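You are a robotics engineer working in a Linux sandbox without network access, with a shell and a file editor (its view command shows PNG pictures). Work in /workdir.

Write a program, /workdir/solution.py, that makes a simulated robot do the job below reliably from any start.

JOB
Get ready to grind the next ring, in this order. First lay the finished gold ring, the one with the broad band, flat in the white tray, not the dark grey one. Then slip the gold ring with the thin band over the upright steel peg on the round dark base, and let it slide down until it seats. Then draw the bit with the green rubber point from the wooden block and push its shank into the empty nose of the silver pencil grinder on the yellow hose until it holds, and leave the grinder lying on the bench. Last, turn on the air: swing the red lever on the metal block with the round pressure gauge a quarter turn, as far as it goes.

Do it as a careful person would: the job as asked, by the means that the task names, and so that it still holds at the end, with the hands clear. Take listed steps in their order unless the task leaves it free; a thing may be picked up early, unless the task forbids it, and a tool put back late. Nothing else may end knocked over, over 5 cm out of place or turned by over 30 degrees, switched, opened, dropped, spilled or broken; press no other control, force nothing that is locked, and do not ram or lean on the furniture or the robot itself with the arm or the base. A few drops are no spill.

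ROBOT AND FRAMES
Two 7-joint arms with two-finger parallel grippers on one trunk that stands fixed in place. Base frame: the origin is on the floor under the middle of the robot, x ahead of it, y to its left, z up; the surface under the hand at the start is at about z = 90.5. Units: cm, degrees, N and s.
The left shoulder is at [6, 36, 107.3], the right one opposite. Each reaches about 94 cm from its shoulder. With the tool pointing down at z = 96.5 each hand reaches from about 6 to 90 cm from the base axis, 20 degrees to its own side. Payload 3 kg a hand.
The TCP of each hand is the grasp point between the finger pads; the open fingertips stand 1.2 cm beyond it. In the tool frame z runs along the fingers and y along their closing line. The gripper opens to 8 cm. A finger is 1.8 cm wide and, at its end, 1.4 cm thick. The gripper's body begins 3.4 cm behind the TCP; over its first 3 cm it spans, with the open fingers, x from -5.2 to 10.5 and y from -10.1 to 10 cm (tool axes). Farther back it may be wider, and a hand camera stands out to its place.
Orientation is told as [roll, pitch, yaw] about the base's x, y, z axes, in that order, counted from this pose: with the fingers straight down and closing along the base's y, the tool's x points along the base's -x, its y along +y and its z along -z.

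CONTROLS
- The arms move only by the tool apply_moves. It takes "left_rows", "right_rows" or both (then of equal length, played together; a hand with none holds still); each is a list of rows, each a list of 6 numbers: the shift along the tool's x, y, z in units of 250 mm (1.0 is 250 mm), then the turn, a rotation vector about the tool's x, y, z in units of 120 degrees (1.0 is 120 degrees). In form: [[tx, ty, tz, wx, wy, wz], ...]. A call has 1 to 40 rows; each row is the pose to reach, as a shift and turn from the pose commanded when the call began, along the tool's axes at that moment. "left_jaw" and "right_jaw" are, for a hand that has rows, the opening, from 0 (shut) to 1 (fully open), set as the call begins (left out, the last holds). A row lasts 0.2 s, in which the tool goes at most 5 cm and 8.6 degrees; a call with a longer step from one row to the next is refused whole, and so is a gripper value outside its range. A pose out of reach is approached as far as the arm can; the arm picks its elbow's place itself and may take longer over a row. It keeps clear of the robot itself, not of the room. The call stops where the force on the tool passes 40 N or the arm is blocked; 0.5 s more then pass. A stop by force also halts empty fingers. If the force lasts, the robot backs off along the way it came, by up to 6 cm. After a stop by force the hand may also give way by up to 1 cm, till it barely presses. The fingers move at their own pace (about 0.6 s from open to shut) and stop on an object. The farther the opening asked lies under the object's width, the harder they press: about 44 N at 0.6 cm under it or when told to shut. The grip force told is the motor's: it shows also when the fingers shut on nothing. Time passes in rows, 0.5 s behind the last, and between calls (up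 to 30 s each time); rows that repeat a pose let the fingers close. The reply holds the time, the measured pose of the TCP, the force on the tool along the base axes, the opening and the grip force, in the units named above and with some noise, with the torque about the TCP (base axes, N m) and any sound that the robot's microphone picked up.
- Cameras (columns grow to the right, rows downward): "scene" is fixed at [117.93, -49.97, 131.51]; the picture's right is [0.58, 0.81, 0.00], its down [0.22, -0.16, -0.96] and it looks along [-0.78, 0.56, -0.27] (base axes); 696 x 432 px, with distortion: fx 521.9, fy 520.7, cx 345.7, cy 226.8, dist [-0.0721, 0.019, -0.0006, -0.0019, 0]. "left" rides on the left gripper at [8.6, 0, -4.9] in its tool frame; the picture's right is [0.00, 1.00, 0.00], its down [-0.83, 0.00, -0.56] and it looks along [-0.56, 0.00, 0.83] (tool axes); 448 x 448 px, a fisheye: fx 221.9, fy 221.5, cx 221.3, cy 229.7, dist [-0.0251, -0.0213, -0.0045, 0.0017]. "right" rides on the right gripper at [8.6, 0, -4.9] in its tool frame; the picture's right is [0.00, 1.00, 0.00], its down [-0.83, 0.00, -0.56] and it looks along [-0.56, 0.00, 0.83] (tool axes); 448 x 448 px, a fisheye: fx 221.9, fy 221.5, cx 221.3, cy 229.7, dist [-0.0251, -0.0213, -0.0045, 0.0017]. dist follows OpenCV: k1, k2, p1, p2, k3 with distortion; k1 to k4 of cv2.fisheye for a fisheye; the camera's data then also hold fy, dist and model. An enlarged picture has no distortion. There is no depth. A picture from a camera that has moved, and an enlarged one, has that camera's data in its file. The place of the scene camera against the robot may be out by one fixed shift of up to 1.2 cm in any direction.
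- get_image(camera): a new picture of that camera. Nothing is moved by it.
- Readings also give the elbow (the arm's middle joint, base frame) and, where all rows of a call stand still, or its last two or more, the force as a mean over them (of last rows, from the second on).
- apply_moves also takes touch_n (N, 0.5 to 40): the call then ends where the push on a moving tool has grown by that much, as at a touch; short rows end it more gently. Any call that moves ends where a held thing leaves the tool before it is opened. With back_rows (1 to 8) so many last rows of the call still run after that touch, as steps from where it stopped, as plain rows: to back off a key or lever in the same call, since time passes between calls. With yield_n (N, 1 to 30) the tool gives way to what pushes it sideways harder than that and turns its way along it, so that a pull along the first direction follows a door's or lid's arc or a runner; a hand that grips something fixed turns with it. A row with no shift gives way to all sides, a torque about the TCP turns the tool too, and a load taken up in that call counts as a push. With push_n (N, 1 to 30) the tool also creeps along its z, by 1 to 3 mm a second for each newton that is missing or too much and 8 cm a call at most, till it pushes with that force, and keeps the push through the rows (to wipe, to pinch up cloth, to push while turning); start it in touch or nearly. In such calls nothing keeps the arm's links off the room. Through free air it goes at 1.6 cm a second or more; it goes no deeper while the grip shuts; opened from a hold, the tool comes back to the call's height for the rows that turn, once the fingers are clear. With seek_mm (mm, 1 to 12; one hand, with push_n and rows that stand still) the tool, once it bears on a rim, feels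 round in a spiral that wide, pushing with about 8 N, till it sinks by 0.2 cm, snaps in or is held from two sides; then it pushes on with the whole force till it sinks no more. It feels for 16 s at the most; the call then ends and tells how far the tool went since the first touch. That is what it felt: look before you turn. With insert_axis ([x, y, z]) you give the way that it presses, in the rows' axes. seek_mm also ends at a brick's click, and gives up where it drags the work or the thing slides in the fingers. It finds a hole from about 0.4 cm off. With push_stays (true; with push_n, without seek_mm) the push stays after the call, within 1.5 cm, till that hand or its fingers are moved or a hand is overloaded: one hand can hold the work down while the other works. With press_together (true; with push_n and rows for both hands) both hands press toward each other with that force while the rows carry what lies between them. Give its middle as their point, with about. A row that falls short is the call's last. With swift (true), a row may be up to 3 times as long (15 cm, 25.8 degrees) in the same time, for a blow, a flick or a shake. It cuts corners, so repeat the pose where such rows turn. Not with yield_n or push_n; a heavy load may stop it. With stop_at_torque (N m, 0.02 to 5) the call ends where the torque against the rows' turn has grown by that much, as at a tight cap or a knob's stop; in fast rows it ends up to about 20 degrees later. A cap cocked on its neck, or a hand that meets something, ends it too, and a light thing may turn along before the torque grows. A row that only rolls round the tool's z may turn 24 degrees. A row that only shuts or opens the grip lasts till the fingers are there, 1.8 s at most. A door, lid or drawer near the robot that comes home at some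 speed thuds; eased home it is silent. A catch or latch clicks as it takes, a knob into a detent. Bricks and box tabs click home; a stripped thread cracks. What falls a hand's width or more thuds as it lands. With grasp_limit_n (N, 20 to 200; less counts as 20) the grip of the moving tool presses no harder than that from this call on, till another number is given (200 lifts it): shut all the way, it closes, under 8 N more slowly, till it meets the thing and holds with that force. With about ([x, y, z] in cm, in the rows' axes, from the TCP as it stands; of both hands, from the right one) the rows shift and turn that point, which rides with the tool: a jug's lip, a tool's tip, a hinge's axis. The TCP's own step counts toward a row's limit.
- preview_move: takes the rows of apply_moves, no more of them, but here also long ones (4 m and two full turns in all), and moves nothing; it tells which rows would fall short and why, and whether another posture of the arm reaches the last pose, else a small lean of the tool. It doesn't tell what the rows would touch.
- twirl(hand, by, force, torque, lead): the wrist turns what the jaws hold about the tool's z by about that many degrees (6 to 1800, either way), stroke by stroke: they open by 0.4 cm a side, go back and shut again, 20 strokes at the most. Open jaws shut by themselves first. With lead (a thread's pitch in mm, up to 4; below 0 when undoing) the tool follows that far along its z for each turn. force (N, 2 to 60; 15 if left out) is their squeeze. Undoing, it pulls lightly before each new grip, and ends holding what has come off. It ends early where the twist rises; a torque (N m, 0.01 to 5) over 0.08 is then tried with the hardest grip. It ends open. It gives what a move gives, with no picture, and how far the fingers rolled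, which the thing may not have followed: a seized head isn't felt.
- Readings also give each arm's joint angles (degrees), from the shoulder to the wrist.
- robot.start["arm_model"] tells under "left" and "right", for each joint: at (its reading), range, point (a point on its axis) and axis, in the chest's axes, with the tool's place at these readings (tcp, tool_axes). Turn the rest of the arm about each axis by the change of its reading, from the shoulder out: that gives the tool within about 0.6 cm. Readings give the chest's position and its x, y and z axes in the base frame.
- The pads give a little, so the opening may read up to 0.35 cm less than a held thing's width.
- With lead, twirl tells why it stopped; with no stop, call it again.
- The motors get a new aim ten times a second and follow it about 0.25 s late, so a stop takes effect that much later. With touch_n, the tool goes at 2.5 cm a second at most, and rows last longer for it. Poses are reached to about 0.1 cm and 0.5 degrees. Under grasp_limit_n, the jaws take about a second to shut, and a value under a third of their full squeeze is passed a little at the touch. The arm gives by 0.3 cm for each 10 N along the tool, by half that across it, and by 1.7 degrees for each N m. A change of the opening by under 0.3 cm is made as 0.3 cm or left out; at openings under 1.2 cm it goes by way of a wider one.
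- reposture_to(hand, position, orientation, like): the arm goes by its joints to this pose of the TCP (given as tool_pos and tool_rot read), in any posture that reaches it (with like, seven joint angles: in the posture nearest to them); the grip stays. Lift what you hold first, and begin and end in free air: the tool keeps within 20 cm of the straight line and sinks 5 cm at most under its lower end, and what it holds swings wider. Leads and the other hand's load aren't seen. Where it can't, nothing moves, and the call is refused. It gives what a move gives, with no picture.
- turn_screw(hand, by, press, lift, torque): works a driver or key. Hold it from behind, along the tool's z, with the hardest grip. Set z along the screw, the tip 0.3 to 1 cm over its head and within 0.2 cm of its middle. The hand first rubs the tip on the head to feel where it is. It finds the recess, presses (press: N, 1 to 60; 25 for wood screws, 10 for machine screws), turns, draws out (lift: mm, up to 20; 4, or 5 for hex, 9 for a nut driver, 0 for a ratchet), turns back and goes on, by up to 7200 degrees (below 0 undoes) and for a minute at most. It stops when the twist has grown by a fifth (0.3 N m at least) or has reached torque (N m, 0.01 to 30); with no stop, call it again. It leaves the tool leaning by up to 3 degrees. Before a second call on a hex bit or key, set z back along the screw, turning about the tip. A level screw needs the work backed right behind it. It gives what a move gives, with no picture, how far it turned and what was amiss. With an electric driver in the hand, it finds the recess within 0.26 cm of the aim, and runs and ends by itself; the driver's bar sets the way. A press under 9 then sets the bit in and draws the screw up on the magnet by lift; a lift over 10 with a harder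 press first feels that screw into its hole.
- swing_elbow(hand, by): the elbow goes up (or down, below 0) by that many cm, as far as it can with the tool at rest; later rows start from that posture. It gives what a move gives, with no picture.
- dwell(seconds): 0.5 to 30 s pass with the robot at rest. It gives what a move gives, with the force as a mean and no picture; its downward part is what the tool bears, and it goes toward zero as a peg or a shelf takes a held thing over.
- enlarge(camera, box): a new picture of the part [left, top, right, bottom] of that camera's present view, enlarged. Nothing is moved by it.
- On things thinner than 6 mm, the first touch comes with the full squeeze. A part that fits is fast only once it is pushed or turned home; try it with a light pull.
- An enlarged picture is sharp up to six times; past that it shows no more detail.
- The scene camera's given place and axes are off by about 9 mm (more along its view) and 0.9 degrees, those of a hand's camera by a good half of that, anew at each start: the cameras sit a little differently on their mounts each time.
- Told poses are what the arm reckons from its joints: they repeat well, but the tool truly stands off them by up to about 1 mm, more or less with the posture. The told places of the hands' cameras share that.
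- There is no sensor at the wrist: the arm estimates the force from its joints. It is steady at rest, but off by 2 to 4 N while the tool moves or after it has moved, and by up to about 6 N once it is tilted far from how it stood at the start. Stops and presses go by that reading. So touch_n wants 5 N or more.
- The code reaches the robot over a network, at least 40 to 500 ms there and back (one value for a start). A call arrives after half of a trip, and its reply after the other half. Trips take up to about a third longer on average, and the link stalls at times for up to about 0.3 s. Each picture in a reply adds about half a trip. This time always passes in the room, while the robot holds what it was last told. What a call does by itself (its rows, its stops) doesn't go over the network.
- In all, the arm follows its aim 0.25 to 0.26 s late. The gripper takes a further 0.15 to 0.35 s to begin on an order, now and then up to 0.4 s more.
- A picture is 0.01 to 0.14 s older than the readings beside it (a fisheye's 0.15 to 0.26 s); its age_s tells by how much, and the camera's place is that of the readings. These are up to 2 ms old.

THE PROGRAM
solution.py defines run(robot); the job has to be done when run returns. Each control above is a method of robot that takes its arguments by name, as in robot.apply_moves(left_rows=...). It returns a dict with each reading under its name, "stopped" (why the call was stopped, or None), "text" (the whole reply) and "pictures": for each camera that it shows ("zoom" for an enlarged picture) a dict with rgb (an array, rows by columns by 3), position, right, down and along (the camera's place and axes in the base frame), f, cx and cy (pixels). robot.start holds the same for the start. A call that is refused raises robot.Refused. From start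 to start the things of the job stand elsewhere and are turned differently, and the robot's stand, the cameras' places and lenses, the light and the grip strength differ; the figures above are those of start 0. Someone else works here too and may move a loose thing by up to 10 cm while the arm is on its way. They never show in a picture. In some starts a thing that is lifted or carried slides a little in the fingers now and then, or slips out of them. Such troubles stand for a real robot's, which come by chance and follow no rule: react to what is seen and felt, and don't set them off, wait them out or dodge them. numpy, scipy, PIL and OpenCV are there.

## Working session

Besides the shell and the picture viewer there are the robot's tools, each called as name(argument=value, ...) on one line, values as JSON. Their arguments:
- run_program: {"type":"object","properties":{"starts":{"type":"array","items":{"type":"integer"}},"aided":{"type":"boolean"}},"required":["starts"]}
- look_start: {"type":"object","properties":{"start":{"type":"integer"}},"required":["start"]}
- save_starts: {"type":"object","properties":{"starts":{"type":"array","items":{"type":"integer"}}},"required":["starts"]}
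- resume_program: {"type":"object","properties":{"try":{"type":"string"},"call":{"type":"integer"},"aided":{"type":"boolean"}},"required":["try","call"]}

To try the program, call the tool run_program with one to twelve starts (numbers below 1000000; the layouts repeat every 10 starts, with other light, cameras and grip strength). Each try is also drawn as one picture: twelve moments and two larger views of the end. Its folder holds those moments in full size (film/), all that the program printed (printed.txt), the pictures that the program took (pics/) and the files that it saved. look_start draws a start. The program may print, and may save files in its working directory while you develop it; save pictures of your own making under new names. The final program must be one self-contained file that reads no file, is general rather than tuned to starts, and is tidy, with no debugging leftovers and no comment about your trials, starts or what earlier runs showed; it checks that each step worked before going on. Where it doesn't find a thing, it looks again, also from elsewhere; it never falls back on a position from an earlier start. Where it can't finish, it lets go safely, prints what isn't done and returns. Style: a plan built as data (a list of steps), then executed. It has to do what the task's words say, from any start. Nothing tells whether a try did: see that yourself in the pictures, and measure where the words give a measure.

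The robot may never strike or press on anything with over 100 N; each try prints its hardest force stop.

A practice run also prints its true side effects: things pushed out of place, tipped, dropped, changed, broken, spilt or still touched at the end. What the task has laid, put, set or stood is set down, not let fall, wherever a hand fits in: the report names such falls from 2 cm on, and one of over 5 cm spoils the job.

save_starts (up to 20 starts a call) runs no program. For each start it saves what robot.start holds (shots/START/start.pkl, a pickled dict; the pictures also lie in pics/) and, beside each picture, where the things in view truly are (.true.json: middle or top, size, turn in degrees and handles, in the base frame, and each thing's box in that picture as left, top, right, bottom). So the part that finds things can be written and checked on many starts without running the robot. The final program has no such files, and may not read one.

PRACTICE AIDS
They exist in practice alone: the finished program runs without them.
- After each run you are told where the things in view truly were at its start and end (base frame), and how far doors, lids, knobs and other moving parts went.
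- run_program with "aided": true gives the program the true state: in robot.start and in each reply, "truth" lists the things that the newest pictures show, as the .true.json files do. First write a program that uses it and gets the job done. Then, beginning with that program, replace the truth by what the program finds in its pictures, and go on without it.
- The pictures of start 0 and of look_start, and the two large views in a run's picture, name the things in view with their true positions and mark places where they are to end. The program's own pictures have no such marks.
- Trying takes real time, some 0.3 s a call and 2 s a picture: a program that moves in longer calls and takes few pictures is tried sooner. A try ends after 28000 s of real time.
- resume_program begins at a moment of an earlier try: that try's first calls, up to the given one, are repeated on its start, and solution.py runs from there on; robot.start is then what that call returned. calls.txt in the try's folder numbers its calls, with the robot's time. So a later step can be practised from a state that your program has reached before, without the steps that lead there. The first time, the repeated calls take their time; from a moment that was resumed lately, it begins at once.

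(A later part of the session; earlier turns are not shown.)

```bash
cd /workdir && sed -n 1,330p src/60_job.py
```

```text
# ---------------------------------------------------------------- the job

SHOULDER, WRIST, REACH = np.array([6.0, 36.0, 107.3]), 21.0, 78.0
GRIPPER_BOXES = np.array([[(-5.2, -10, -30), (5.2, 10, -3.4)], [(0, -2.5, -30), (10.5, 2.5, -3.4)]])
RING_OPENING, BIT_OPENING = 3.4, 1.6
GRINDER_GRIP = 6.8  # from the nose, ahead of the throttle collar
CROSSWISE = Rod(np.array([-0.9, 0.0, 0.87]), np.array([1.0, 0.0, 0.0]))  # a bit taken off the bench, in the tool's frame
HOME_SHANK = 1.55  # no more of the shank than this shows when the bit is home


def gap(points, low, high):
    """The least distance of points from a box."""
    return np.linalg.norm(np.maximum(np.maximum(low - points, points - high), 0), axis=1).min(initial=9.0)


class Job:
    """The actions and checks that the plan is made of. An action is skipped where its end is already reached."""

    def __init__(self, robot):
        readings = dict(robot.start)
        self.left, self.right = Hand(robot, "left", readings), Hand(robot, "right", readings)
        self.laid_at = self.peg = self.lever = self.shut_yaw = None
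        self.bit = self.nose = self.nose_at_rest = None
        self.shank_entered = self.grinder_laid = False

    # -- getting ready, and carrying on after a setback

    def calibrate(self):
        for hand, other in ((self.left, self.right), (self.right, self.left)):
            if hand.mount is None:
                other.park()
                hand.calibrate()
        self.right.park()

    def calibrated(self):
        return self.left.mount is not None and self.right.mount is not None

    def regroup(self):
        for hand in (self.left, self.right):
            hand.overview = []
            if hand.load == "fallen thing" or hand.load and not hand.holds(hand.load):
                hand.put_back()
            hand.rise()

    def leave(self):
        for hand in (self.left, self.right):
            hand.put_back()
            hand.park()

    # -- room for the left hand

    def roomiest(self, point, options, opening):
        """Of these (axes, cost) options for pinching at a point, the axes that keep best off the peg and the tray."""
        hand, things = self.left, [np.zeros((0, 3))]
        for post, _ in hand.likely(PEG):
            foot = self.peg if self.peg is not None and apart(self.peg, post) < 2.5 else hand.over(post, 0)
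            things += [*turned(foot, UP, [(1.8, 3.55), *[(z, 0.65) for z in np.linspace(2, PEG_HEIGHT, 8)]])]
        for middle, yaw in hand.likely(TRAY):
            corners = tray_parts(hand.over(middle, 0), yaw)[0][0][1]
            things += [*np.linspace(corners, np.roll(corners, 1, 0), 20)]
        things, fingers = np.concatenate(things), np.array([0.9, opening / 2 + 1.4, 1.1])

        def merit(option):
            axes, cost = option
            place = pinching(point, axes)
            near = (things - place) @ axes
            spare = REACH - apart(place - axes[:, 2] * WRIST, SHOULDER)
            room = min(spare, *[gap(near, *box) for box in GRIPPER_BOXES])
            return 20 * min(room, 0.7) + min(room, 3) + 8 * min(gap(near, fingers * [-1, -1, -4], fingers), 1) - cost

        return max(options, key=merit)[0]

    def upright(self, point, stub=None):
        """Axes with the fingers straight down that suit a ring at this point, so that no pad meets its stub."""
        options = [(facing(yaw), abs(yaw) / 200 + (0 if stub is None else max(abs(wrap(yaw - stub, 180)) - 20, 0) / 10))
                   for yaw in range(-90, 91, 10)]
        return self.roomiest(point, options, RING_OPENING)

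    def move_clear(self, grips):
        """Takes a fallen thing by the first grip for which the fingers get down, lays it on a bare spot, and returns
        that spot. A grip is a point, the headings allowed for the hand, its opening, and its heading at the spot."""
        hand = self.left
        spots = search(CLEARING, hand.overview, hand.over((50, 24), 0), np.array([8, 16]))
        require(spots, "the bench has no bare spot")
        for point, yaws, opening, yaw_there in grips:
            options = [(facing(yaw, lean), abs(yaw) / 100 + abs(lean) / 10)
                       for yaw in wrap(yaws) if abs(yaw) < 140 for lean in (0, 20, -20, -40)]
            axes = self.roomiest(point, options, opening)
            if hand.pinch(point, axes, opening):
                hand.take("fallen thing")
                axes = spin(UP, yaw_there - heading(-axes[:, 0])) @ axes
                require(hand.set_down(pinching(spots[0][0], axes), axes), "it has slipped out again")
                return spots[0][0]
        raise Setback("the fingers don't get down beside what has fallen")

    # -- the rings

    def ring_near(self, place, radius, band):
        """The ring with this band that lies about there, and the picture of it."""
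        view, place, _ = self.left.spot(RING, place, radius, radius - 1.2)
        ring = None if place is None else measure_ring(view, self.left.over(place, 0.1))
        return (ring, view) if ring and same_band(ring, band) else None

    def pick_ring(self, band):
        hand = self.left
        if hand.holds("ring"):
            return

        def confirm(place, _):
            hand.travel(hand.over(place, CLEAR), facing(), opening=RING_OPENING)
            return self.ring_near(place, 2.8, band)

        ring, view = hand.find("ring", RING, confirm)
        hand.go(hand.over(ring.middle, CLEAR), self.upright(hand.over(ring.middle, 0), stub_heading(view, ring)))
        require(not hand.feel(hand.over(ring.middle, 4.0), stride=0.5), "something is in the hand's way")
        seen = self.ring_near(ring.middle, 2.2, band)
        require(seen, "the ring is no longer there")
        hand.settle(hand.over(seen[0].middle, 3.2))
        hand.touch_down(hand.over(seen[0].middle, 1.2))
        require(hand.place[2] < hand.bench + 2.0, "the fingers don't get down beside the ring")
        hand.take("ring")
        hand.go(hand.place + UP * 2.5, stride=1.0)
        if not same_band(self.held_ring(), band):
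            hand.put_back()
            raise Setback("that was the other ring")

    def held_ring(self):
        hand = self.left
        require(hand.holds("ring"), "the ring has slipped out")
        foot = hand.from_tool([0, 0, 1.35])
        ring = measure_ring(hand.look(foot, 2.0), foot, -hand.axes[:, 2], finger_parts(hand.place, hand.axes, hand.width),
                            rise=0.3, tilt=0.1)
        if ring is None or angle_between(ring.axis, -hand.axes[:, 2]) > 20:
            hand.put_back()
            raise Setback("the ring sits badly in the fingers")
        return ring

    def pose_for_ring(self, ring, middle):
        """The pose that holds the ring level, with its middle there."""
        level = turn_onto(ring.axis, UP) if angle_between(ring.axis, UP) > 4 else np.eye(3)
        return middle + level @ (self.left.place - ring.middle), level @ self.left.axes

    def tray_near(self, place):
        view, place, yaw = self.left.spot(TRAY, place, 11.0, 3.0)
        return None if place is None else measure_tray(view, self.left.over(place, 0), yaw)

    def lay_in_tray(self):
        hand = self.left

        def confirm(place, _):
            hand.travel(hand.over(place, CLEAR), self.upright(hand.over(place, 0.3)))
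            return self.tray_near(place)

        middle = hand.over(hand.find("white tray", TRAY, confirm).place, 0.3 + BROAD_BAND / 2)
        require(hand.set_down(*self.pose_for_ring(self.held_ring(), middle)), "the ring slipped out over the tray")
        self.laid_at = middle

    def ring_lies_in_tray(self):
        if self.laid_at is None or self.left.load:
            return False
        self.left.travel(self.left.over(self.laid_at, CLEAR))
        tray, seen = self.tray_near(self.laid_at), self.ring_near(self.laid_at, 3.0, BROAD_BAND)
        return bool(tray and seen and (np.abs((seen[0].middle - tray.place) @ spin(UP, tray.yaw)) < [5.4, 3.4, 1.2]).all())

    def peg_near(self, place):
        hand = self.left
        view, place, _ = hand.spot(PEG, hand.over(place, 3.0), 6.0, 2.0)
        return None if place is None else measure_peg(view, hand.over(place, 0), finger_parts(hand.place, hand.axes, 0.0))

    def find_peg(self):
        def confirm(place, _):
            self.left.travel(self.left.over(place, CLEAR), facing())
            return self.peg_near(place)

        self.peg = self.left.find("peg", PEG, confirm)

    def slip_over_peg(self):
        hand = self.left
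        self.find_peg()
        for _ in range(3):
            ring = self.held_ring()
            place, axes = self.pose_for_ring(ring, self.peg + UP * (PEG_HEIGHT + 1.6))
            far = apart(place, hand.place) > 1.0 or angle_between(axes[:, 2], hand.axes[:, 2]) > 3
            hand.settle(place, axes, stride=1.5)
            if not far:
                break
            self.peg = self.peg_near(self.peg)
            require(self.peg is not None, "the peg is no longer there")
        hand.feel(place - UP * 4.4, touch=6.0, stride=0.3)
        require(hand.place[2] < place[2] - 2.6, "the ring caught on the top of the peg")
        hand.release()
        hand.rise()

    def ring_sits_on_peg(self):
        hand = self.left
        if hand.load:
            return False
        self.find_peg()
        seat = self.peg + UP * 4.6
        post = [(turned(self.peg, UP, [(5.8, 0.76), (PEG_HEIGHT, 0.61)]), None)]
        ring = measure_ring(hand.look(seat, 2.2), seat, hidden=post, shift=0.06, rise=0.4, tilt=0.06)
        return bool(ring and apart(ring.middle, seat) < 0.3 and ring.middle[2] < seat[2] + 0.7)

    # -- the bit and the grinder

    def find_air_block(self):
        """The grinder's hose starts at the block, so the lever on it tells where the grinder can be held up."""
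        if self.lever is None:
            self.left.park()
            self.find_lever()

    def bit_near(self, place, _=None):
        """The bit that stands or lies about there, from looks from two sides."""
        hand, outward = self.left, heading(place - SHOULDER)
        for _ in range(2):
            views = []
            for side in (-35, 35):
                hand.travel(hand.over(place, 12.5) - 3 * along(outward), facing(outward + side, 15), opening=2.5)
                views.append(hand.look(place, 4.2))
            place, aim = green_spot(views), place
            if place is None or np.linalg.norm(place - aim) > 8:
                return None
            if place[2] > hand.bench + 3.2:
                return measure_bit(views, place, [-UP], BIT_STANDING, shift=0.2, tilt=(0.05, 0.05))
            if np.linalg.norm(place - aim) < 1.5:
                break
        return measure_bit(views, place, map(along, range(0, 360, 15)), BIT_LENGTH, shift=0.35, tilt=(0.12, 0.025))

    def take_bit(self):
        hand = self.left
        if hand.holds("bit"):
            return
        self.put_grinder_back()
        self.right.park()
        bit = hand.find("green bit", BIT, self.bit_near, beyond=18.0)
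        if bit.axis[2] < -0.8:
            self.draw_bit(bit)
        else:
            self.pick_bit_up(bit)
        hand.go(hand.over(hand.place, CLEAR + 2), stride=2.0)
        require(hand.holds("bit"), "the bit has slipped out")

    def draw_bit(self, bit):
        hand = self.left
        hand.go(bit.tip + UP * 2.8, facing(heading(bit.tip - SHOULDER), 22), stride=2.5)
        head = bit.tip + bit.axis * 0.95
        bit = measure_bit([hand.look(head, 2.5)], head, [bit.axis], BIT_STANDING, shift=0.12, tilt=(0.02, 0.02))
        require(bit, "the bit is no longer there")
        grip = bit.tip + bit.axis * 0.75
        hand.settle(grip + UP * 2.5)
        require(not hand.feel(grip), "something is in the fingers' way")
        hand.take("bit")
        self.bit = Rod(hand.to_tool(bit.tip) * [1, 0, 1], unit(bit.axis @ hand.axes * [1, 0, 1]))
        hand.go(hand.place - hand.axes @ self.bit.axis * 3.0, stride=0.5)

    def pick_bit_up(self, bit):
        """Moves a fallen bit clear, by its sides or its ends, then takes its head with the shank across the fingers."""
        hand, yaws = self.left, heading(bit.axis) + np.array([0, 180])

        def under(length, aside=0.0):
            point = bit.tip + bit.axis * length + across(bit.axis)[0] * aside
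            return at_height(point, max(point[2] - 0.4, hand.bench))

        grips = [(under(length), yaws, BIT_OPENING, 90) for length in (1.0, 3.4, 2.2)]
        grips += [(under(BIT_LENGTH / 2, aside), yaws + 90, BIT_LENGTH + 0.8, 0) for aside in (0, 0.55, -0.55)]
        bit = self.bit_near(self.move_clear(grips))
        require(bit, "the bit has rolled away")
        reached = hand.pinch(hand.over(bit.tip + bit.axis * 0.9, 0), facing(heading(-bit.axis)), BIT_OPENING)
        require(reached, "the fingers don't get down beside the bit")
        hand.take("bit")
        self.bit = CROSSWISE

    def find_grinder(self):
        hand = self.right

        def confirm(tip, yaw):
            hand.travel(hand.over(tip - along(yaw) * 4.8, 16.0), facing(yaw, -15), opening=3.4)
            middle = tip - along(yaw) * 7.0
            view = hand.look(middle, 11.0)
            for tip, yaw in search(GRINDER, [view], hand.over(tip, 0), 3.0):
                return measure_grinder(view, hand.over(tip, 1.0), yaw)

        return hand.find("grinder", GRINDER, confirm)

    def take_grinder(self):
        hand = self.right
        if hand.holds("grinder"):
            return
        self.left.park()
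        nose = self.find_grinder()
        grip = nose.tip - nose.axis * GRINDER_GRIP
        hand.go(hand.over(grip, 5.0), facing(heading(nose.axis)), stride=3.0)
        hand.touch_down(hand.over(grip, 1.2))
        require(hand.place[2] < hand.bench + 1.9, "the fingers don't get down beside the grinder")
        hand.go(hand.place + UP * 0.1)
        hand.take("grinder")
        self.nose = Rod(hand.to_tool(nose.tip) * [1, 0, 1], unit(nose.axis @ hand.axes * [1, 0, 1]))
        self.nose_at_rest = self.nose_at_rest or self.nose_now()
        hand.go(hand.place + UP * 6, stride=1.5)
        require(hand.holds("grinder"), "the grinder has slipped out")

    def put_grinder_back(self):
        """Lays a held grinder where it first lay; returns whether it was held till it lay."""
        if not self.right.holds("grinder"):
            return False
        self.left.park()
        rest, level = self.nose_at_rest, facing(heading(self.nose_at_rest.axis))
        axes = turn_onto(level @ self.nose.axis, rest.axis) @ level
        return self.right.set_down(rest.tip - axes @ self.nose.tip, axes)

    def nose_now(self):
        return Rod(self.right.from_tool(self.nose.tip), self.right.axes @ self.nose.axis)

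    def sight_nose(self, wide=False):
        """Takes the nose's place in the right hand anew, from a look with the left camera, and returns that view."""
        right, nose = self.right, self.nose_now()
        view = self.left.look(nose.tip - nose.axis * 0.5, 4.0 if wide else 2.6)
        slips = [(0, 0), *[(slide, pitch) for slide in (-1.2, -0.6, 0, 0.6) for pitch in (-10, -5, 0, 5, 10) if wide]]
        turns = [(slide, spin(right.axes[:, 1], pitch)) for slide, pitch in slips]
        nose = measure_nose(view, [Rod(right.place + turn @ (nose.tip + nose.axis * slide - right.place), turn @ nose.axis)
                                   for slide, turn in turns])
        require(nose, "the grinder's nose isn't where the hand held it")
        self.nose = Rod(right.to_tool(nose.tip), nose.axis @ right.axes)
        return view

    def sight_bit(self):
        hand = self.left
        require(hand.holds("bit"), "the bit has slipped out")
        if self.bit is CROSSWISE:
            return True
```

```bash
cd /workdir && sed -n 330,445p src/60_job.py; cat src/70_plan.py
```

```text
            return True
        view = hand.look(hand.from_tool(self.bit.tip + self.bit.axis * 2.2), 3.0)
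        bit = measure_held_bit(view.seen_from(hand.place, hand.axes), self.bit)
        self.bit = bit or self.bit
        return bit is not None

    def before_nose(self, distance, axes=None):
        """The left hand's pose that has the shank's end this far before the nose, in line with it."""
        nose = self.nose_now()
        if axes is None:
            axes = frame_of(-nose.axis, [0.0, 0.57, -0.82]) @ frame_of(self.bit.axis, [0.0, 1.0, 0.0]).T
        return nose.tip + nose.axis * distance - axes @ (self.bit.tip + self.bit.axis * BIT_LENGTH), axes

    def line_up(self):
        """A bit held along the fingers meets the nose from the left; one held across them meets it from ahead."""
        left, right = self.left, self.right
        if self.bit is CROSSWISE:
            right.go(right.over(self.lever.place + [-11, 26, 0], 16.0), facing(0, 0, 58), stride=1.5, turn=5.0)
        else:
            right.go(right.over(self.lever.place + [-8, 24, 0], 12.5), facing(90, 35), stride=1.5, turn=5.0)
        place, axes = self.before_nose(3.5)
        left.go(place - axes[:, 2] * 6, axes, stride=3.0)
        left.go(place, stride=2.0)
        self.sight_nose(wide=True)
        self.sight_bit()
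        _, axes = self.before_nose(1.2)
        for distance in (1.2, 1.6, 2.2, 0.9):
            left.settle(*self.before_nose(distance, axes), stride=1.5)
            self.sight_nose()
            if self.sight_bit() and np.linalg.norm(self.before_nose(distance, axes)[0] - left.place) < 0.4:
                left.settle(*self.before_nose(0.7, axes), stride=0.5)
                return
        raise Setback("the bit can't be lined up with the nose")

    def push_bit_home(self):
        hand = self.left
        self.line_up()
        axis = self.nose_now().axis
        try:
            require(hand.feel(hand.place - axis * 1.7, touch=6.0, stride=0.12), "the shank met nothing")
            self.shank_entered = True
            hand.play(STILL, push_n=20, seek_mm=3, insert_axis=(-axis @ hand.axes).tolist())
            require(bare_shank(self.sight_nose(wide=True), self.nose_now()) < HOME_SHANK, "the bit didn't go home")
            hand.go(hand.place + axis * 0.1 * np.clip(hand.reading("wrist_force") @ axis - 1, 0, 2))
            hand.release()
        finally:
            hand.move(hand.place + self.nose_now().axis * 3.0, stride=1.0)

    def bit_is_home(self):
        if self.left.load or not self.shank_entered:
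            return False
        if self.right.holds("grinder"):
            self.shank_entered = bare_shank(self.sight_nose(), self.nose_now()) < HOME_SHANK
        else:
            self.left.park()
            self.shank_entered = self.lying_grinder_has_bit()
        return self.shank_entered

    def lay_grinder_down(self):
        self.take_grinder()
        require(self.put_grinder_back(), "the grinder slipped out")
        self.grinder_laid = True

    def grinder_is_laid(self):
        return self.grinder_laid and self.lying_grinder_has_bit()

    def lying_grinder_has_bit(self):
        nose = self.find_grinder()
        head = nose.tip + nose.axis * 2.1
        return self.right.look(head, 3.0).tint("green", Plan(head, 0.5, 0.05, head[2]).points).mean() > 0.2

    # -- the air

    def lever_near(self, middle):
        view, middle, yaw = self.right.spot(LEVER, middle, 5.0, 2.0)
        return None if middle is None else measure_lever(view, middle, yaw)

    def find_lever(self):
        hand = self.right

        def confirm(middle, _):
            hand.travel(middle + [-6.0, 6.0, 12.0], facing(-20))
            return self.lever_near(middle)

        self.lever = hand.find("red lever", LEVER, confirm)
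        if self.shut_yaw is None:
            self.shut_yaw = self.lever.yaw

    def swing_lever(self):
        """Pushes the lever round, near its end, with a corner of the shut fingers."""
        hand = self.right
        self.find_lever()
        about = spin(UP, self.shut_yaw + 90)
        axes = about @ spin([0, 1, 0], -4) @ spin([1, 0, 0], 12) @ facing(-90)

        def pushing(angle, clearance=0.0):
            corner = self.lever.place + 4.2 * along(self.shut_yaw + angle) - (0.5 + clearance) * along(self.shut_yaw + angle + 90)
            return corner - about @ [1.4, 0.9, 0.75] - axes[:, 2] * 1.25

        done = max(wrap(self.lever.yaw - self.shut_yaw), 0)
        hand.go(pushing(done, 0.8) + about @ [-1, 0, 9], axes, opening=0.0)
        hand.go(pushing(done, 0.8) + UP * 2.5, stride=2.0)
        try:
            require(not hand.feel(pushing(done, 0.8), stride=0.5), "something is in the fingers' way")
            arc = [pushing(angle) for angle in np.linspace(done, max(done, 80), 9)]
            if not hand.play(hand.rows(arc, stride=0.5), touch_n=20)["stopped"]:
                hand.feel(pushing(90, -0.6), touch=10.0, stride=0.1)
                hand.move(pushing(90, 0.6), stride=1.0)
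        finally:
            hand.move(hand.place + about @ [-1, 0, 9])

    def air_is_on(self):
        self.find_lever()
        return wrap(self.lever.yaw - self.shut_yaw) > 87.5


# ---------------------------------------------------------------- the plan

Step = namedtuple("Step", "aim actions check")
PLAN = [
    Step("learn how the cameras sit on the hands", [(Job.calibrate,)], Job.calibrated),
    Step("lay the broad ring flat in the white tray",
         [(Job.pick_ring, BROAD_BAND), (Job.lay_in_tray,)], Job.ring_lies_in_tray),
    Step("slip the thin ring over the peg", [(Job.pick_ring, THIN_BAND), (Job.slip_over_peg,)], Job.ring_sits_on_peg),
    Step("push the green bit into the grinder's nose",
         [(Job.find_air_block,), (Job.take_bit,), (Job.take_grinder,), (Job.push_bit_home,)], Job.bit_is_home),
    Step("leave the grinder lying on the bench", [(Job.lay_grinder_down,)], Job.grinder_is_laid),
    Step("turn on the air", [(Job.swing_lever,)], Job.air_is_on),
]
TRIES = 5


def carry_out(job, step, mishaps):
    """Tries a step till its check holds; returns whether it does."""
    for attempt in range(TRIES):
        try:
            if attempt:
                job.regroup()
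                if step.check(job):
                    return True
            for action, *arguments in step.actions:
                action(job, *arguments)
            require(step.check(job), "the check failed")
            return True
        except mishaps as why:
            print(f"Setback while trying to {step.aim}: {why}")
    return False


def run(robot):
    job, mishaps, left_to_do = Job(robot), (Setback, robot.Refused), list(PLAN)
    while left_to_do and carry_out(job, left_to_do[0], mishaps):
        left_to_do.pop(0)
    for _ in range(3):
        try:
            job.regroup()
            job.leave()
            break
        except mishaps as why:
            print(f"Setback while clearing the hands: {why}")
    print("Not done: " + "; ".join(step.aim for step in left_to_do) if left_to_do else "All done.")
```

```bash
cd /workdir && cat src/30_fit.py src/35_shapes.py src/40_search.py
```

```text
# ---------------------------------------------------------------- fitting a shape's outline to pictures
# A shape is a function from its parameters to a list of parts (sections, colour). The sections are an array of
# cross-sections, each a ring of points; what lies between two neighbours is convex. The colour is one of tint's
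# names, "steel" for a part known by its edges alone, or None for a part that only hides those before it in the list.

def hulls(pixels):
    """For each two neighbouring sections, the indices of their outline's corners among all the part's points."""
    count = pixels.shape[1]
    return [cv2.convexHull(pixels[k:k + 2].reshape(-1, 2).astype(np.float32), returnPoints=False)[:, 0] + k * count
            for k in range(len(pixels) - 1)]


def silhouette(view, sections):
    pixels = np.clip(view.project(sections), -2000, 2000)
    mask = np.zeros(view.rgb.shape[:2], np.uint8)
    for hull in hulls(pixels):
        cv2.fillConvexPoly(mask, np.round(pixels.reshape(-1, 2)[hull] * 16).astype(np.int32), 1, shift=4)
    return mask > 0


def lookup(image, pixels):
    pixels = np.atleast_3d(pixels.T).T.astype(np.float32)
    return cv2.remap(image, pixels[..., 0], pixels[..., 1], cv2.INTER_LINEAR)


class Outline:
    """Evenly spaced points on the visible outline of one part in one view."""

    def __init__(self, view, parts, number, spacing=5.0):
        self.view, self.number, self.colour = view, number, parts[number][1]
        pixels = view.project(parts[number][0])
        flat, corners = pixels.reshape(-1, 2), hulls(pixels)
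        first, last = np.concatenate(corners), np.concatenate([np.roll(hull, -1) for hull in corners])
        lengths = np.clip(np.linalg.norm(flat[last] - flat[first], axis=1), 1e-6, 600)
        ends = np.cumsum(lengths)
        marks = np.arange(0, ends[-1], spacing)
        side = np.searchsorted(ends, marks, "right")
        first, last, share = first[side], last[side], 1 - ((ends[side] - marks) / lengths[side])[:, None]
        points = flat[first] * (1 - share) + flat[last] * share
        normals = unit((flat[last] - flat[first])[:, ::-1] * [1, -1] + 1e-9)
        own = silhouette(view, parts[number][0]).astype(np.float32)
        free = (lookup(own, points + 1.8 * normals)[0] < 0.5) & view.shows(points, 4)
        for sections, _ in parts[number + 1:]:
            free &= lookup(grown(silhouette(view, sections), 3).astype(np.float32), points)[0] < 0.5
        self.first, self.last, self.share, self.normals = first[free], last[free], share[free], normals[free]

    def pixels(self, parts):
        points = parts[self.number][0].reshape(-1, 3)
        return self.view.project(points[self.first] * (1 - self.share) + points[self.last] * self.share)

    def steps(self, pixels, scale):
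        """How much the part's colour, and the brightness, change across the outline at these pixels."""
        slopes = lookup(self.view.slopes(self.colour, scale), pixels)
        rise = slopes[..., :2] * self.normals[:, :1] + slopes[..., 2:] * self.normals[:, 1:]
        return -rise[..., 0], np.abs(rise[..., 1])

    def strength(self, pixels, scale):
        colour, light = self.steps(pixels, scale)
        if self.colour == "steel":
            return np.log1p(np.minimum(light, 0.8) / 0.1)
        return 1.6 * np.log1p(np.maximum(colour, 0) / 0.3) + 0.4 * np.log1p(np.minimum(light, 0.8) / 0.1)


def fit_outline(shape, start, spread, views, coarsest=12.0):
    """The parameters, near `start` by about `spread`, whose outline lies best on the pictures' edges, and the share
    of the outline that has an edge under it. The search narrows from `coarsest` pixels to a fraction of one."""
    start, spread = np.array(start, float), np.array(spread, float)
    best, chance = start, np.random.default_rng(0)
    for width in np.geomspace(coarsest, 0.6, 7):
        parts = shape(best)
        outlines = [Outline(view, parts, k) for view in views for k, (_, colour) in enumerate(parts) if colour]
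        outlines = [outline for outline in outlines if len(outline.normals)]
        if sum(len(outline.normals) for outline in outlines) < 12:
            return best, 0.0
        nudged = [shape(best + nudge) for nudge in np.diag(spread * 0.01)]
        pixels = [outline.pixels(parts) for outline in outlines]
        motion = [np.stack([o.pixels(n) - p for n in nudged]) * 100 for o, p in zip(outlines, pixels)]
        outward = np.concatenate([(m * o.normals).sum(-1) for m, o in zip(motion, outlines)], 1)
        stiffness = outward @ outward.T / outward.shape[1] / width ** 2 + np.eye(len(start))
        tries = chance.multivariate_normal(np.zeros(len(start)), np.linalg.inv(stiffness), 1200) * 0.8
        scale = max(0.8, round(0.35 * width))
        score = sum(o.strength(p + np.tensordot(tries, m, 1), scale).sum(1) for o, p, m in zip(outlines, pixels, motion))
        score = 150 * score / outward.shape[1] - 0.5 * ((tries + (best - start) / spread) ** 2).sum(1)
        weights = np.exp(score - score.max())
        best = best + spread * (weights @ tries) / weights.sum()
    backed = []
    for outline in outlines:
        near = outline.pixels(shape(best)) + np.arange(-2, 3)[:, None, None] * outline.normals
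        colour, light = outline.steps(near, 1)
        backed.append((light > 0.08 if outline.colour == "steel" else colour > 0.2).any(0))
    return best, float(np.concatenate(backed).mean())


# ---------------------------------------------------------------- the shapes of the things (cm)

BROAD_BAND, THIN_BAND = 0.64, 0.385
PEG_HEIGHT = 8.52
BIT_HEAD, BIT_STANDING, BIT_LENGTH = 1.68, 2.9, 4.07


def turned(origin, axis, profile, sides=32):
    """Sections of a turned part; the profile holds (distance along the axis, radius)."""
    axis, profile = unit(axis), np.array(profile, float)
    a, b = across(axis)
    angles = np.linspace(0, 2 * np.pi, sides, endpoint=False)[:, None]
    return origin + profile[:, :1, None] * axis + profile[:, 1:, None] * (np.cos(angles) * a + np.sin(angles) * b)


def ring_sections(middle, axis, band):
    angles = np.linspace(0, 2 * np.pi, 12, endpoint=False)
    squared = [np.sign(v) * np.abs(v) ** (2 / 3) for v in (np.sin(angles), np.cos(angles))]
    sections = turned(middle, axis, np.stack([band / 2 * squared[0], 0.9 + 0.097 * squared[1]], 1), 40).swapaxes(0, 1)
    return np.concatenate([sections, sections[:1]])


def block(middle, axes, half):
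    corners = np.array([[[x, y, z] for y, z in ((-1, -1), (-1, 1), (1, 1), (1, -1))] for x in (-1, 1)])
    return middle + (corners * half) @ axes.T


def finger_parts(place, axes, opening):
    return [(block(place + axes @ [0, side * (opening / 2 + 0.7), 0.2], axes, [0.9, 0.7, 1.05]), None) for side in (-1, 1)]


def tilted(axis, by):
    """An axis, leant by two small amounts square to it."""
    return unit(axis + np.asarray(by) @ across(axis))


def peg_parts(foot):
    dome = [(PEG_HEIGHT - 0.34 + 0.34 * np.sin(a), 0.27 + 0.34 * np.cos(a)) for a in np.radians([0, 30, 60, 90])]
    return [(turned(foot, UP, [(0, 3.55), (1.73, 3.55), (1.88, 3.4)], 48), "dark"),
            (turned(foot, UP, [(1.88, 0.98), *dome]), "steel")]


def tray_parts(foot, yaw):
    angles = np.radians(np.linspace(0, 90, 5) + 90 * np.arange(4)[:, None]).ravel()
    corners = np.repeat([[1, 1], [-1, 1], [-1, -1], [1, -1]], 5, 0)
    rims = [np.c_[corners * (np.array([5.9, 3.9]) - inset) + np.c_[np.cos(angles), np.sin(angles)], np.full(20, z)]
            for inset, z in ((0.4, 0.0), (0.0, 1.5))]
    return [(foot + np.array(rims) @ spin(UP, yaw).T, "steel")]


def bit_parts(point, axis, length):
    """`point` is the tip of the green head, and `axis` runs from there down the shank."""
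    return [(turned(point, axis, [(BIT_HEAD, 0.15), (length, 0.15)], 16), "steel"),
            (turned(point, axis, [(0, 0.095), (0.69, 0.31), (BIT_HEAD, 0.31)], 24), "green")]


def nose_parts(tip, axis, length=5.0):
    """The grinder's front end; `axis` runs out of the nose."""
    return [(turned(tip, axis, [(-length, 0.8), (-2.17, 0.8), (-1.87, 0.61), (-1.4, 0.61)]), "steel"),
            (turned(tip, axis, [(-1.4, 0.775), (-0.98, 0.775), (-0.9, 0.7)]), "dark"),
            (turned(tip, axis, [(-0.9, 0.41), (0, 0.41)]), "dark")]


def grinder_parts(tip, axis):
    tail = [(-14.9, 0.5), (-14.5, 0.68), (-12.55, 0.72), (-12.5, 0.52), (-10.7, 0.8), (-10.4, 0.86), (-8.7, 0.86)]
    return [(turned(tip, axis, [(-15.6, 0.3), (-14.9, 0.3)], 16), "yellow"), (turned(tip, axis, tail, 16), "steel"),
            *nose_parts(tip, axis, 8.7)]


def lever_parts(middle, yaw):
    return [(block(middle, spin(UP, yaw), [2.83, 0.54, 0.24]), "red")]


# ---------------------------------------------------------------- searching the bench

def hoop(inner, outer):
    return lambda u, v: (np.hypot(u, v) >= inner) & (np.hypot(u, v) <= outer)


def bars(start, end, inner, outer):
    return lambda u, v: (u >= start) & (u <= end) & (np.abs(v) >= inner) & (np.abs(v) <= outer)


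def border(length, width, breadth):
    return lambda u, v: np.abs(np.maximum(np.abs(u) - length, np.abs(v) - width) - breadth / 2) <= breadth / 2


# How a thing looks from above: at which height over the bench, its reach from its origin, the headings to try, and
# its signs. A sign is a colour, a region, and the colour's shares of that region that count as worst and as best.
Pattern = namedtuple("Pattern", "height reach headings signs")
RING = Pattern(0.3, 2.3, [0], [("warm", hoop(0.65, 1.1), 0.08, 0.6), ("warm", hoop(1.5, 2.3), 0.55, 0.0),
                               ("warm", hoop(0, 0.4), 0.95, 0.45), ("brown", hoop(0, 2.3), 0.15, 0.0),
                               ("cold", hoop(0, 2.3), 0.5, 0.0), ("yellow", hoop(0, 1.1), 0.2, 0.0)])
PEG = Pattern(1.8, 6.0, [0], [("dark", hoop(0, 3.3), 0.15, 0.7), ("dark", hoop(4.4, 6.0), 0.45, 0.0),
                              ("edge", hoop(3.2, 4.0), 0.1, 0.7), ("cold", hoop(0, 6.0), 0.25, 0.0)])
TRAY = Pattern(1.2, 11.0, range(-90, 90, 6), [("white", bars(-6.4, 6.4, 0, 4.4), 0.2, 0.9),
                                              ("white", border(7.2, 5.2, 1.5), 0.8, 0.0),
                                              ("edge", border(6.4, 4.4, 0.8), 0.0, 0.8)])
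BIT = Pattern(4.2, 2.5, [0], [("green", hoop(0, 0.4), 0.05, 0.9), ("cold", hoop(1.8, 2.5), 0.45, 0.0)])
GRINDER = Pattern(0.9, 17.0, range(0, 360, 3),
                  [("edge", bars(-14, 0, 0, 0.9), 0.3, 1.0), ("edge", bars(-14, -2, 1.6, 2.6), 0.6, 0.0),
                   ("grey", bars(-14.4, -1, 0, 0.7), 0.75, 1.0), ("yellow", bars(-16.2, -15.3, 0, 0.3), 0.1, 0.9),
                   ("yellow", bars(-14.6, -13, 0, 0.6), 0.3, 0.0)])
LEVER = Pattern(6.4, 5.0, range(0, 180, 6), [("red", bars(-2.6, 2.6, 0, 0.4), 0.3, 1.0),
                                             ("red", border(3.3, 1.0, 1.2), 0.2, 0.0)])
CLEARING = Pattern(0.0, 12.0, [0], [("edge", hoop(0, 6), 0.5, 0.0), ("grey", hoop(0, 9), 0.8, 1.0),
                                    ("dark", hoop(0, 12), 0.25, 0.0), ("white", hoop(0, 9), 0.6, 0.0)])


def chart(views, plan):
    """The tones on a plan, each cell drawn mostly from the nearest camera that shows it."""
    total, weights = 0.0, 1e-9
    for view in views:
        colours, shown = plan.draw(view)
        weight = (shown * (30 / np.linalg.norm(plan.points - view.eye, axis=-1)) ** 8)[..., None]
        total, weights = total + (tones(colours) - view.cast) * weight, weights + weight
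    return total / weights


def search(pattern, views, middle, half, count=1):
    """The likeliest (place, heading) pairs of a pattern within `half` of a point on the bench, best first."""
    cell = float(np.clip(pattern.reach / 30, 0.12, 0.25))
    plan = Plan(middle, np.add(half, pattern.reach), cell, middle[2] + pattern.height)
    tone = blur(chart(views, plan), 0.7)
    layers = {colour: tint(colour, tone) for colour, *_ in pattern.signs}
    reach = int(pattern.reach / cell)
    x, y = np.mgrid[-reach:reach + 1, -reach:reach + 1] * cell
    scores = np.ones((len(pattern.headings), *plan.shape), np.float32)
    for score, (cos, sin, _) in zip(scores, map(along, pattern.headings)):
        for colour, region, worst, best in pattern.signs:
            kernel = np.float32(region(x * cos + y * sin, y * cos - x * sin))
            score *= ramp(cv2.filter2D(layers[colour], -1, kernel / kernel.sum()), worst, best)
    best = np.where((np.abs(plan.points - middle)[..., :2] <= half).all(-1), scores.max(0), 0)
    found = []
    while len(found) < count and best.max() > 0.12:
        cell_at = np.unravel_index(best.argmax(), best.shape)
        found.append((plan.points[cell_at], pattern.headings[scores[(..., *cell_at)].argmax()]))
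        best[np.linalg.norm(plan.points - plan.points[cell_at], axis=-1) < max(2.0, pattern.reach / 2)] = 0
    return found
```

```bash
cd /workdir && cat src/45_measure.py; cat dev/build.sh; cat dev/x_dropbit.py; cat dev/dbg2.py; cat dev/sub.py; cat dev/lg.sh
```

```text
# ---------------------------------------------------------------- measuring the things
# Each of these starts from a guess, and gives None where the pictures don't show the thing near it.

Ring = namedtuple("Ring", "middle axis band")
Rod = namedtuple("Rod", "tip axis")
Placed = namedtuple("Placed", "place yaw")


def pixels_for(length, view, point):
    return length * view.focal[0] / np.linalg.norm(point - view.eye)


def best_of(fits, enough):
    """The best supported of these (result, support) pairs, if it has enough."""
    best, most = None, enough
    for result, support in fits:
        if support > most:
            best, most = result, support
        if most > 0.97:
            break
    return best


def around(point, step):
    """A point and its neighbours on the level, nearest first."""
    shifts = sorted(((x, y, 0) for x in (0, -1, 1) for y in (0, -1, 1)), key=np.linalg.norm)
    return point + step * np.array(shifts)


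def measure_ring(view, foot, axis=UP, hidden=(), shift=0.3, rise=0.15, tilt=0.02):
    """The gold ring whose lower face lies about at `foot`."""
    def ring(x):
        return Ring(x[:3] + axis * x[3] / 2, tilted(axis, x[4:]), x[3])

    x = [*foot, BROAD_BAND, 0, 0]
    for reach in (0.6 * max(shift, rise), 0.08):
        x, support = fit_outline(lambda x: [(ring_sections(*ring(x)), "gold"), *hidden], x,
                                 [shift, shift, rise, 0.05, tilt, tilt], [view], pixels_for(reach, view, foot))
    return ring(x) if support > 0.6 else None


def same_band(ring, band):
    return abs(ring.band - band) < abs(ring.band - (BROAD_BAND + THIN_BAND - band))


def stub_heading(view, ring):
    """Which way the ring's casting stub points; if it doesn't show beside the band, it is in line with the view."""
    headings = np.arange(0, 360, 4)
    points = ring.middle + np.array([[along(h) * radius for radius in (1.08, 1.12, 1.16)] for h in headings])
    band = grown(silhouette(view, ring_sections(*ring)), 3).astype(np.float32)
    gold = (view.tint("gold", points) * (1 - lookup(band, view.project(points)))).mean(1)
    score = gold + np.roll(gold, 1)
    return float(headings[score.argmax()]) if score.max() > 0.5 else heading(ring.middle - view.eye)


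def measure_peg(view, foot, hidden):
    return best_of((fit_outline(lambda x: [*peg_parts(x), *hidden], start, [0.7, 0.7, 0.2], [view],
                                pixels_for(0.5, view, foot)) for start in around(foot, 1.5)[:5]), 0.7)


def measure_tray(view, foot, yaw):
    x = best_of((fit_outline(lambda x: tray_parts(x[:3], x[3]), [*start, yaw], [0.6, 0.6, 0.04, 4], [view],
                             pixels_for(0.5, view, foot)) for start in around(foot, 1.6)), 0.85)
    return None if x is None else Placed(x[:3], x[3])


def green_spot(views):
    """Where the rays to the largest green patch of each picture cross."""
    squares, sums = np.zeros((3, 3)), np.zeros(3)
    for view in views:
        green = shrunk(tint("green", tones(blur(view.rgb, 1.5)) - view.cast) > 0.6, 2)
        count, _, stats, middles = cv2.connectedComponentsWithStats(np.uint8(green))
        if count < 2:
            return None
        ray = view.rays(middles[1 + stats[1:, cv2.CC_STAT_AREA].argmax()])
        square = np.eye(3) - np.outer(ray, ray)
        squares, sums = squares + square, sums + square @ view.eye
    return np.linalg.solve(squares, sums)


def measure_bit(views, middle, axes, length, shift, tilt):
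    """The bit whose green head lies about at `middle`, with `length` of it in sight about along one of these axes."""
    def fit(axis):
        x, support = fit_outline(lambda x: bit_parts(x[:3], tilted(axis, x[3:]), length),
                                 [*(middle - axis * 0.95), 0, 0], [shift] * 3 + list(tilt), views,
                                 pixels_for(max(shift, 0.2), views[0], middle))
        return Rod(x[:3], tilted(axis, x[3:])), support

    return best_of(map(fit, axes), 0.6)


def window(image, rows, columns, cell):
    """For each pixel, the mean over a box that reaches so far from it (cm, from and to) along rows and columns."""
    reach = int(np.abs([rows, columns]).max() / cell) + 1
    steps = np.arange(-reach, reach + 1) * cell
    kernel = np.outer(*[(steps >= low - cell / 2) & (steps <= high + cell / 2) for low, high in (rows, columns)])
    return cv2.filter2D(image, -1, np.float32(kernel / kernel.sum()), borderType=cv2.BORDER_REPLICATE)


def measure_held_bit(view, bit):
    """The bit between the fingers; it and the view are in the tool's frame. The pads hide the head's sides, so its
    point, its shoulder and the shank's end are sought, and the bit's length tells how far they are from the camera."""
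    cell, sideways = 0.0125, np.array([0.0, 1.0, 0.0])
    slant = np.degrees(np.arctan2(bit.axis[0], bit.axis[2]))
    lengths, widths = np.arange(-1.2, 5.6, cell), np.arange(-0.5, 0.5, cell)
    strip = bit.tip + lengths[:, None, None] * bit.axis + widths[:, None] * sideways

    def mean(image, rows, columns=(0, 0)):
        return window(image, rows, columns, cell)

    green = view.tint("green", strip)
    ends, sides = np.log1p(np.abs(np.gradient(blur(tones(view.sample(strip)[0])[..., 2], 1.0))) / 0.02)
    shank = np.sqrt(np.abs(mean(sides, (0, 0), (-0.15, -0.14)) * mean(sides, (0, 0), (0.14, 0.15))))
    step = mean(green, (0, 0.15), (-0.05, 0.05)) - mean(green, (-0.15, 0), (-0.05, 0.05))
    scores = [mean(green, (0.2, 1.4), (-0.2, 0.2)) - mean(green, (-0.8, -0.1), (-0.1, 0.1)) + step,
              mean(green, (-1.0, -0.2), (-0.3, 0.3)) - step,
              mean(shank, (-1.5, -0.1)) - mean(shank, (0.05, 0.35)) + 0.5 * mean(ends, (0, 0), (-0.08, 0.08))]
    point, shoulder = (lengths[score.max(1).argmax()] for score in scores[:2])
    scores[2][np.abs(lengths - point - (shoulder - point) * BIT_LENGTH / BIT_HEAD) > 0.45] = 0
    rays = unit([strip[np.unravel_index(score.argmax(), score.shape)] - view.eye for score in scores])

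    def misses(x):
        outward, _, axis = spin(sideways, x[3]).T
        radii = [-0.095, 0.31, 0.15] * np.sign(rays @ axis)
        rims = x[:3] + np.outer([0, BIT_HEAD, BIT_LENGTH], axis) + np.outer(radii, outward)
        off = np.cross(rims - view.eye, rays) / 0.015
        return np.r_[off[:, 1], off[2, [0, 2]], (x[3] - slant) / 4]

    fit = least_squares(misses, [*bit.tip, slant])
    good = fit.cost < 1.5 and min(score.max() for score in scores) > 1.2
    return Rod(fit.x[:3], spin(sideways, fit.x[3])[:, 2]) if good else None


def measure_grinder(view, tip, yaw):
    x, support = fit_outline(lambda x: grinder_parts(x[:3], tilted(along(yaw), x[3:])), [*tip, 0, 0],
                             [0.6, 0.6, 0.15, 0.04, 0.02], [view], pixels_for(0.45, view, tip))
    return Rod(x[:3], tilted(along(yaw), x[3:])) if support > 0.6 else None


def measure_nose(view, guesses):
    def fit(nose):
        x, support = fit_outline(lambda x: nose_parts(x[:3], tilted(nose.axis, x[3:])), [*nose.tip, 0, 0],
                                 [0.3, 0.3, 0.3, 0.04, 0.04], [view], pixels_for(0.22, view, nose.tip))
        return Rod(x[:3], tilted(nose.axis, x[3:])), support

    return best_of(map(fit, guesses), 0.55)


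def bare_shank(view, nose):
    """How much shank shows between the nose and a green head in line with it."""
    lengths, side = np.arange(0.2, 3.0, 0.02), unit(np.cross(nose.axis, nose.tip - view.eye))
    line = nose.tip + lengths[:, None, None] * nose.axis + np.linspace(-0.15, 0.15, 5)[:, None] * side
    running = np.cumsum(view.tint("green", line).mean(1) - 0.5)
    return lengths[running.argmin()] if running[running.argmin():].max() - running.min() > 8 else np.inf


def measure_lever(view, middle, yaw):
    """The lever's pivot, told by the bare screw on it, and the way it points from there."""
    x, support = fit_outline(lambda x: lever_parts(x[:3], x[3]), [*middle, yaw], [0.7, 0.7, 0.2, 6], [view],
                             pixels_for(0.6, view, middle))
    ends = [Placed(x[:3] - along(way) * 2.1, way) for way in (x[3], x[3] + 180)]
    reds = [view.tint("red", Plan(end.place, 0.2, 0.05, x[2] + 0.3).points).mean() for end in ends]
    return ends[int(np.argmin(reds))] if support > 0.75 and abs(reds[0] - reds[1]) > 0.2 else None


#!/bin/bash
# dev/build.sh [extra dev files]  -> debug build;   dev/build.sh final -> clean build
cd /workdir; if [ "$1" = final ]; then cat src/[0-9]*.py > solution.py; else cat src/[0-9]*.py "$@" dev/dbg2.py > solution.py; fi; python3 -m py_compile solution.py; wc -l solution.py


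# ---- dev: let the bit fall somewhere, then carry on
def _drop(job):
    h=job.left; r=np.random.default_rng(int(abs(h.lens['f'])*1000))
    p=h.over(job.lever.place+[r.uniform(-18,4),r.uniform(26,55),0],r.uniform(11,19))
    h.go(p,facing(r.uniform(-30,30),r.uniform(-10,20),r.uniform(-55,0))); h.release(); say('DROP',p); job.regroup(); job.dropped=True
PLAN[1:3]=[Step('drop',[(Job.find_air_block,),(Job.take_bit,),(_drop,)],lambda j:hasattr(j,'dropped'))]
del PLAN[-1]
TRIES=3


# ---- dev only
import pickle,functools,sys
_F=open('dbg.txt','w'); _N=[0]; _K=[0]
def say(*a): print(*a,file=_F,flush=True)
np.set_printoptions(suppress=True,precision=2,linewidth=250)
class Spy:
    def __init__(s,robot): s._r=robot; s.start=robot.start; s.Refused=robot.Refused; s.truth={}; s.last={}
    def __getattr__(s,n):
        def call(**kw):
            rep=getattr(s._r,n)(**kw); _N[0]+=1
            if n not in('get_image','enlarge','preview_move'):
                hs=[h for h in('left','right') if h+'_rows' in kw or kw.get('hand')==h] or ['left','right']
                say(_N[0],hs[0][0].upper(),{k:(np.round(v,2).tolist() if 'rows' not in k or k=='back_rows' else len(v)) for k,v in kw.items() if k!='hand'},*[f"{rep[h+'_tool_pos']} {rep[h+'_tool_rot']} F{rep[h+'_wrist_force']} w{rep[h+'_width']}" for h in hs],rep['stopped'] or '',rep.get('heard',''),'t',rep['time_s'])
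            else: say(_N[0],n,kw)
            if 'seek_mm' in kw: say('   TEXT',rep['text'][:900].replace('\n',' | '),[k for k in rep if not k.startswith(('left','right'))])
            for t in rep.get('truth') or []:
                if 'centre' in t and t['name'] in('rough ring','broad cast ring','green rubber point','pencil air grinder','white ring tray'):
                    k=(t['centre'],t.get('tilt'))
                    if s.last.get(t['name'])!=k: say('      T',t['name'],*k)
                    s.last[t['name']]=k
            return rep
        return call
def _short(v):
    if isinstance(v,View): return 'view'
    if isinstance(v,(tuple,list)): return '('+' '.join(map(_short,v))+')'
    return f'{v:.2f}' if isinstance(v,float) else str(v)
def _log(f):
    @functools.wraps(f)
    def g(*a,**k):
        r=f(*a,**k); say('   ',f.__name__,_short(r)); return r
    return g
for _n in 'search measure_ring stub_heading measure_peg measure_tray green_spot measure_bit measure_held_bit measure_grinder measure_nose bare_shank measure_lever fit_mount'.split(): globals()[_n]=_log(globals()[_n])
_fit=fit_outline; _FITS=[]
def fit_outline(shape,start,spread,views,coarsest=12.0):
    x,q=_fit(shape,start,spread,views,coarsest); _F.write(f' q{q:.2f}')
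    for v in views: _FITS.append((getattr(v,'n',0),q,shape(x)))
    return x,q
_take=Hand.take_picture; _VIEWS={}
def _tp(self,box=None):
    v=_take(self,box); v.n=_N[0]; _VIEWS[v.n]=dict(pic=v.picture,mount=self.mount,cast=self.cast,place=self.place,axes=self.axes,width=self.width,side=self.side,bench=self.bench); return v
Hand.take_picture=_tp
_init=Setback.__init__
def _sb(self,*a): _init(self,*a); say('!!!',*a)
Setback.__init__=_sb
_run=run
def run(robot):
    spy=Spy(robot)
    try: _run(spy)
    finally: pickle.dump((_VIEWS,_FITS),open('views.pkl','wb'))
def sub(p,*pairs):
    s=open(p).read()
    for a,b in pairs:
        assert s.count(a)==1,(p,a,s.count(a))
        s=s.replace(a,b)
    open(p,'w').write(s)
def between(p,a,b,new):
    s=open(p).read(); assert s.count(a)==1,(a,s.count(a)); i=s.index(a); j=s.index(b,i+1)
    open(p,'w').write(s[:i]+new+s[j:])
#!/bin/bash
# dev/lg.sh run from-pattern nlines : compact log
sed -n "/$2/,\$p" runs/$1/dbg.txt | grep -v 'get_image' | sed -E "s/'(left|right)_rows': //; s/'(left|right)_jaw'/jaw/; s/ t [0-9.]+$//; s/stopped in row [0-9]+ \((left|right) hand\): the force on the tool changed.*/TOUCH/; s/\{'camera': '(.)[a-z]+', 'box.*/\1/; s/( q[0-9.]+){8,}/ q../" | cut -c1-${4:-150} | head -${3:-60}
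```

```bash
cd /workdir; ls runs; grep -n '!!!' -B3 runs/019_start42/dbg.txt | cut -c1-220 | head -40
```

```text
002_start1
003_start0
004_start0
004_start1
004_start2
004_start3
004_start7
004_start8
005_start0
006_start0
007_start0
008_start0
009_start0
010_start1
011_start0
012_start0
013_start20
014_start21
014_start22
014_start23
014_start24
014_start25
014_start26
014_start27
014_start28
014_start29
015_start30
016_start31
016_start32
016_start33
016_start34
016_start35
016_start36
016_start37
016_start38
016_start39
017_start40
017_start41
018_start41
018_start42
019_start41
019_start42
147-106 L {'left_rows': 2, 'left_jaw': 0.61} [72.98, 9.5, 101.93] [0.0, -0.1, -18.8] F[0.1, -1.4, 1.8] w4.91   t 171.8
148-107 L {'touch_n': 8.0, 'left_rows': 17} [72.91, 9.51, 94.14] [0.0, -0.1, -18.8] F[0.4, 0.2, 2.2] w4.91   t 175.8
149-108 L {'touch_n': 8.0, 'left_rows': 6} [73.04, 9.4, 93.09] [-0.2, -0.4, -18.9] F[-1.6, -1.4, 2.3] w4.91 stopped in row 6 (left hand): the force on the tool changed by as much as was asked; the commanded pose now lies
150:!!! the fingers don't get down beside what has fallen
--
322- q0.90    measure_grinder ([75.1  -6.19 91.34] [ 0.99 -0.12  0.  ])
323-208 enlarge {'camera': 'right', 'box': [197, 261, 247, 311]}
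324-209 R {'right_rows': 4} [70.8, -5.96, 109.9] [-0.1, 14.9, -6.0] F[1.3, 0.2, 0.7] w3.38   t 381.8
325:!!! the right hand can't reach [ 72.  -6. 112.]
326-210 R {'right_rows': 4} [70.78, -6.1, 110.25] [-0.2, 15.0, -6.1] F[1.6, -0.2, -0.9] w3.38   t 382.6
327:!!! the right hand can't reach [ 72.  -6. 116.]
328-211 R {'right_rows': 4} [70.74, -6.14, 110.44] [-0.2, 14.9, -6.0] F[1.3, 0.0, -1.1] w3.38   t 383.4
329:!!! the right hand can't reach [ 72.  -6. 116.]
```

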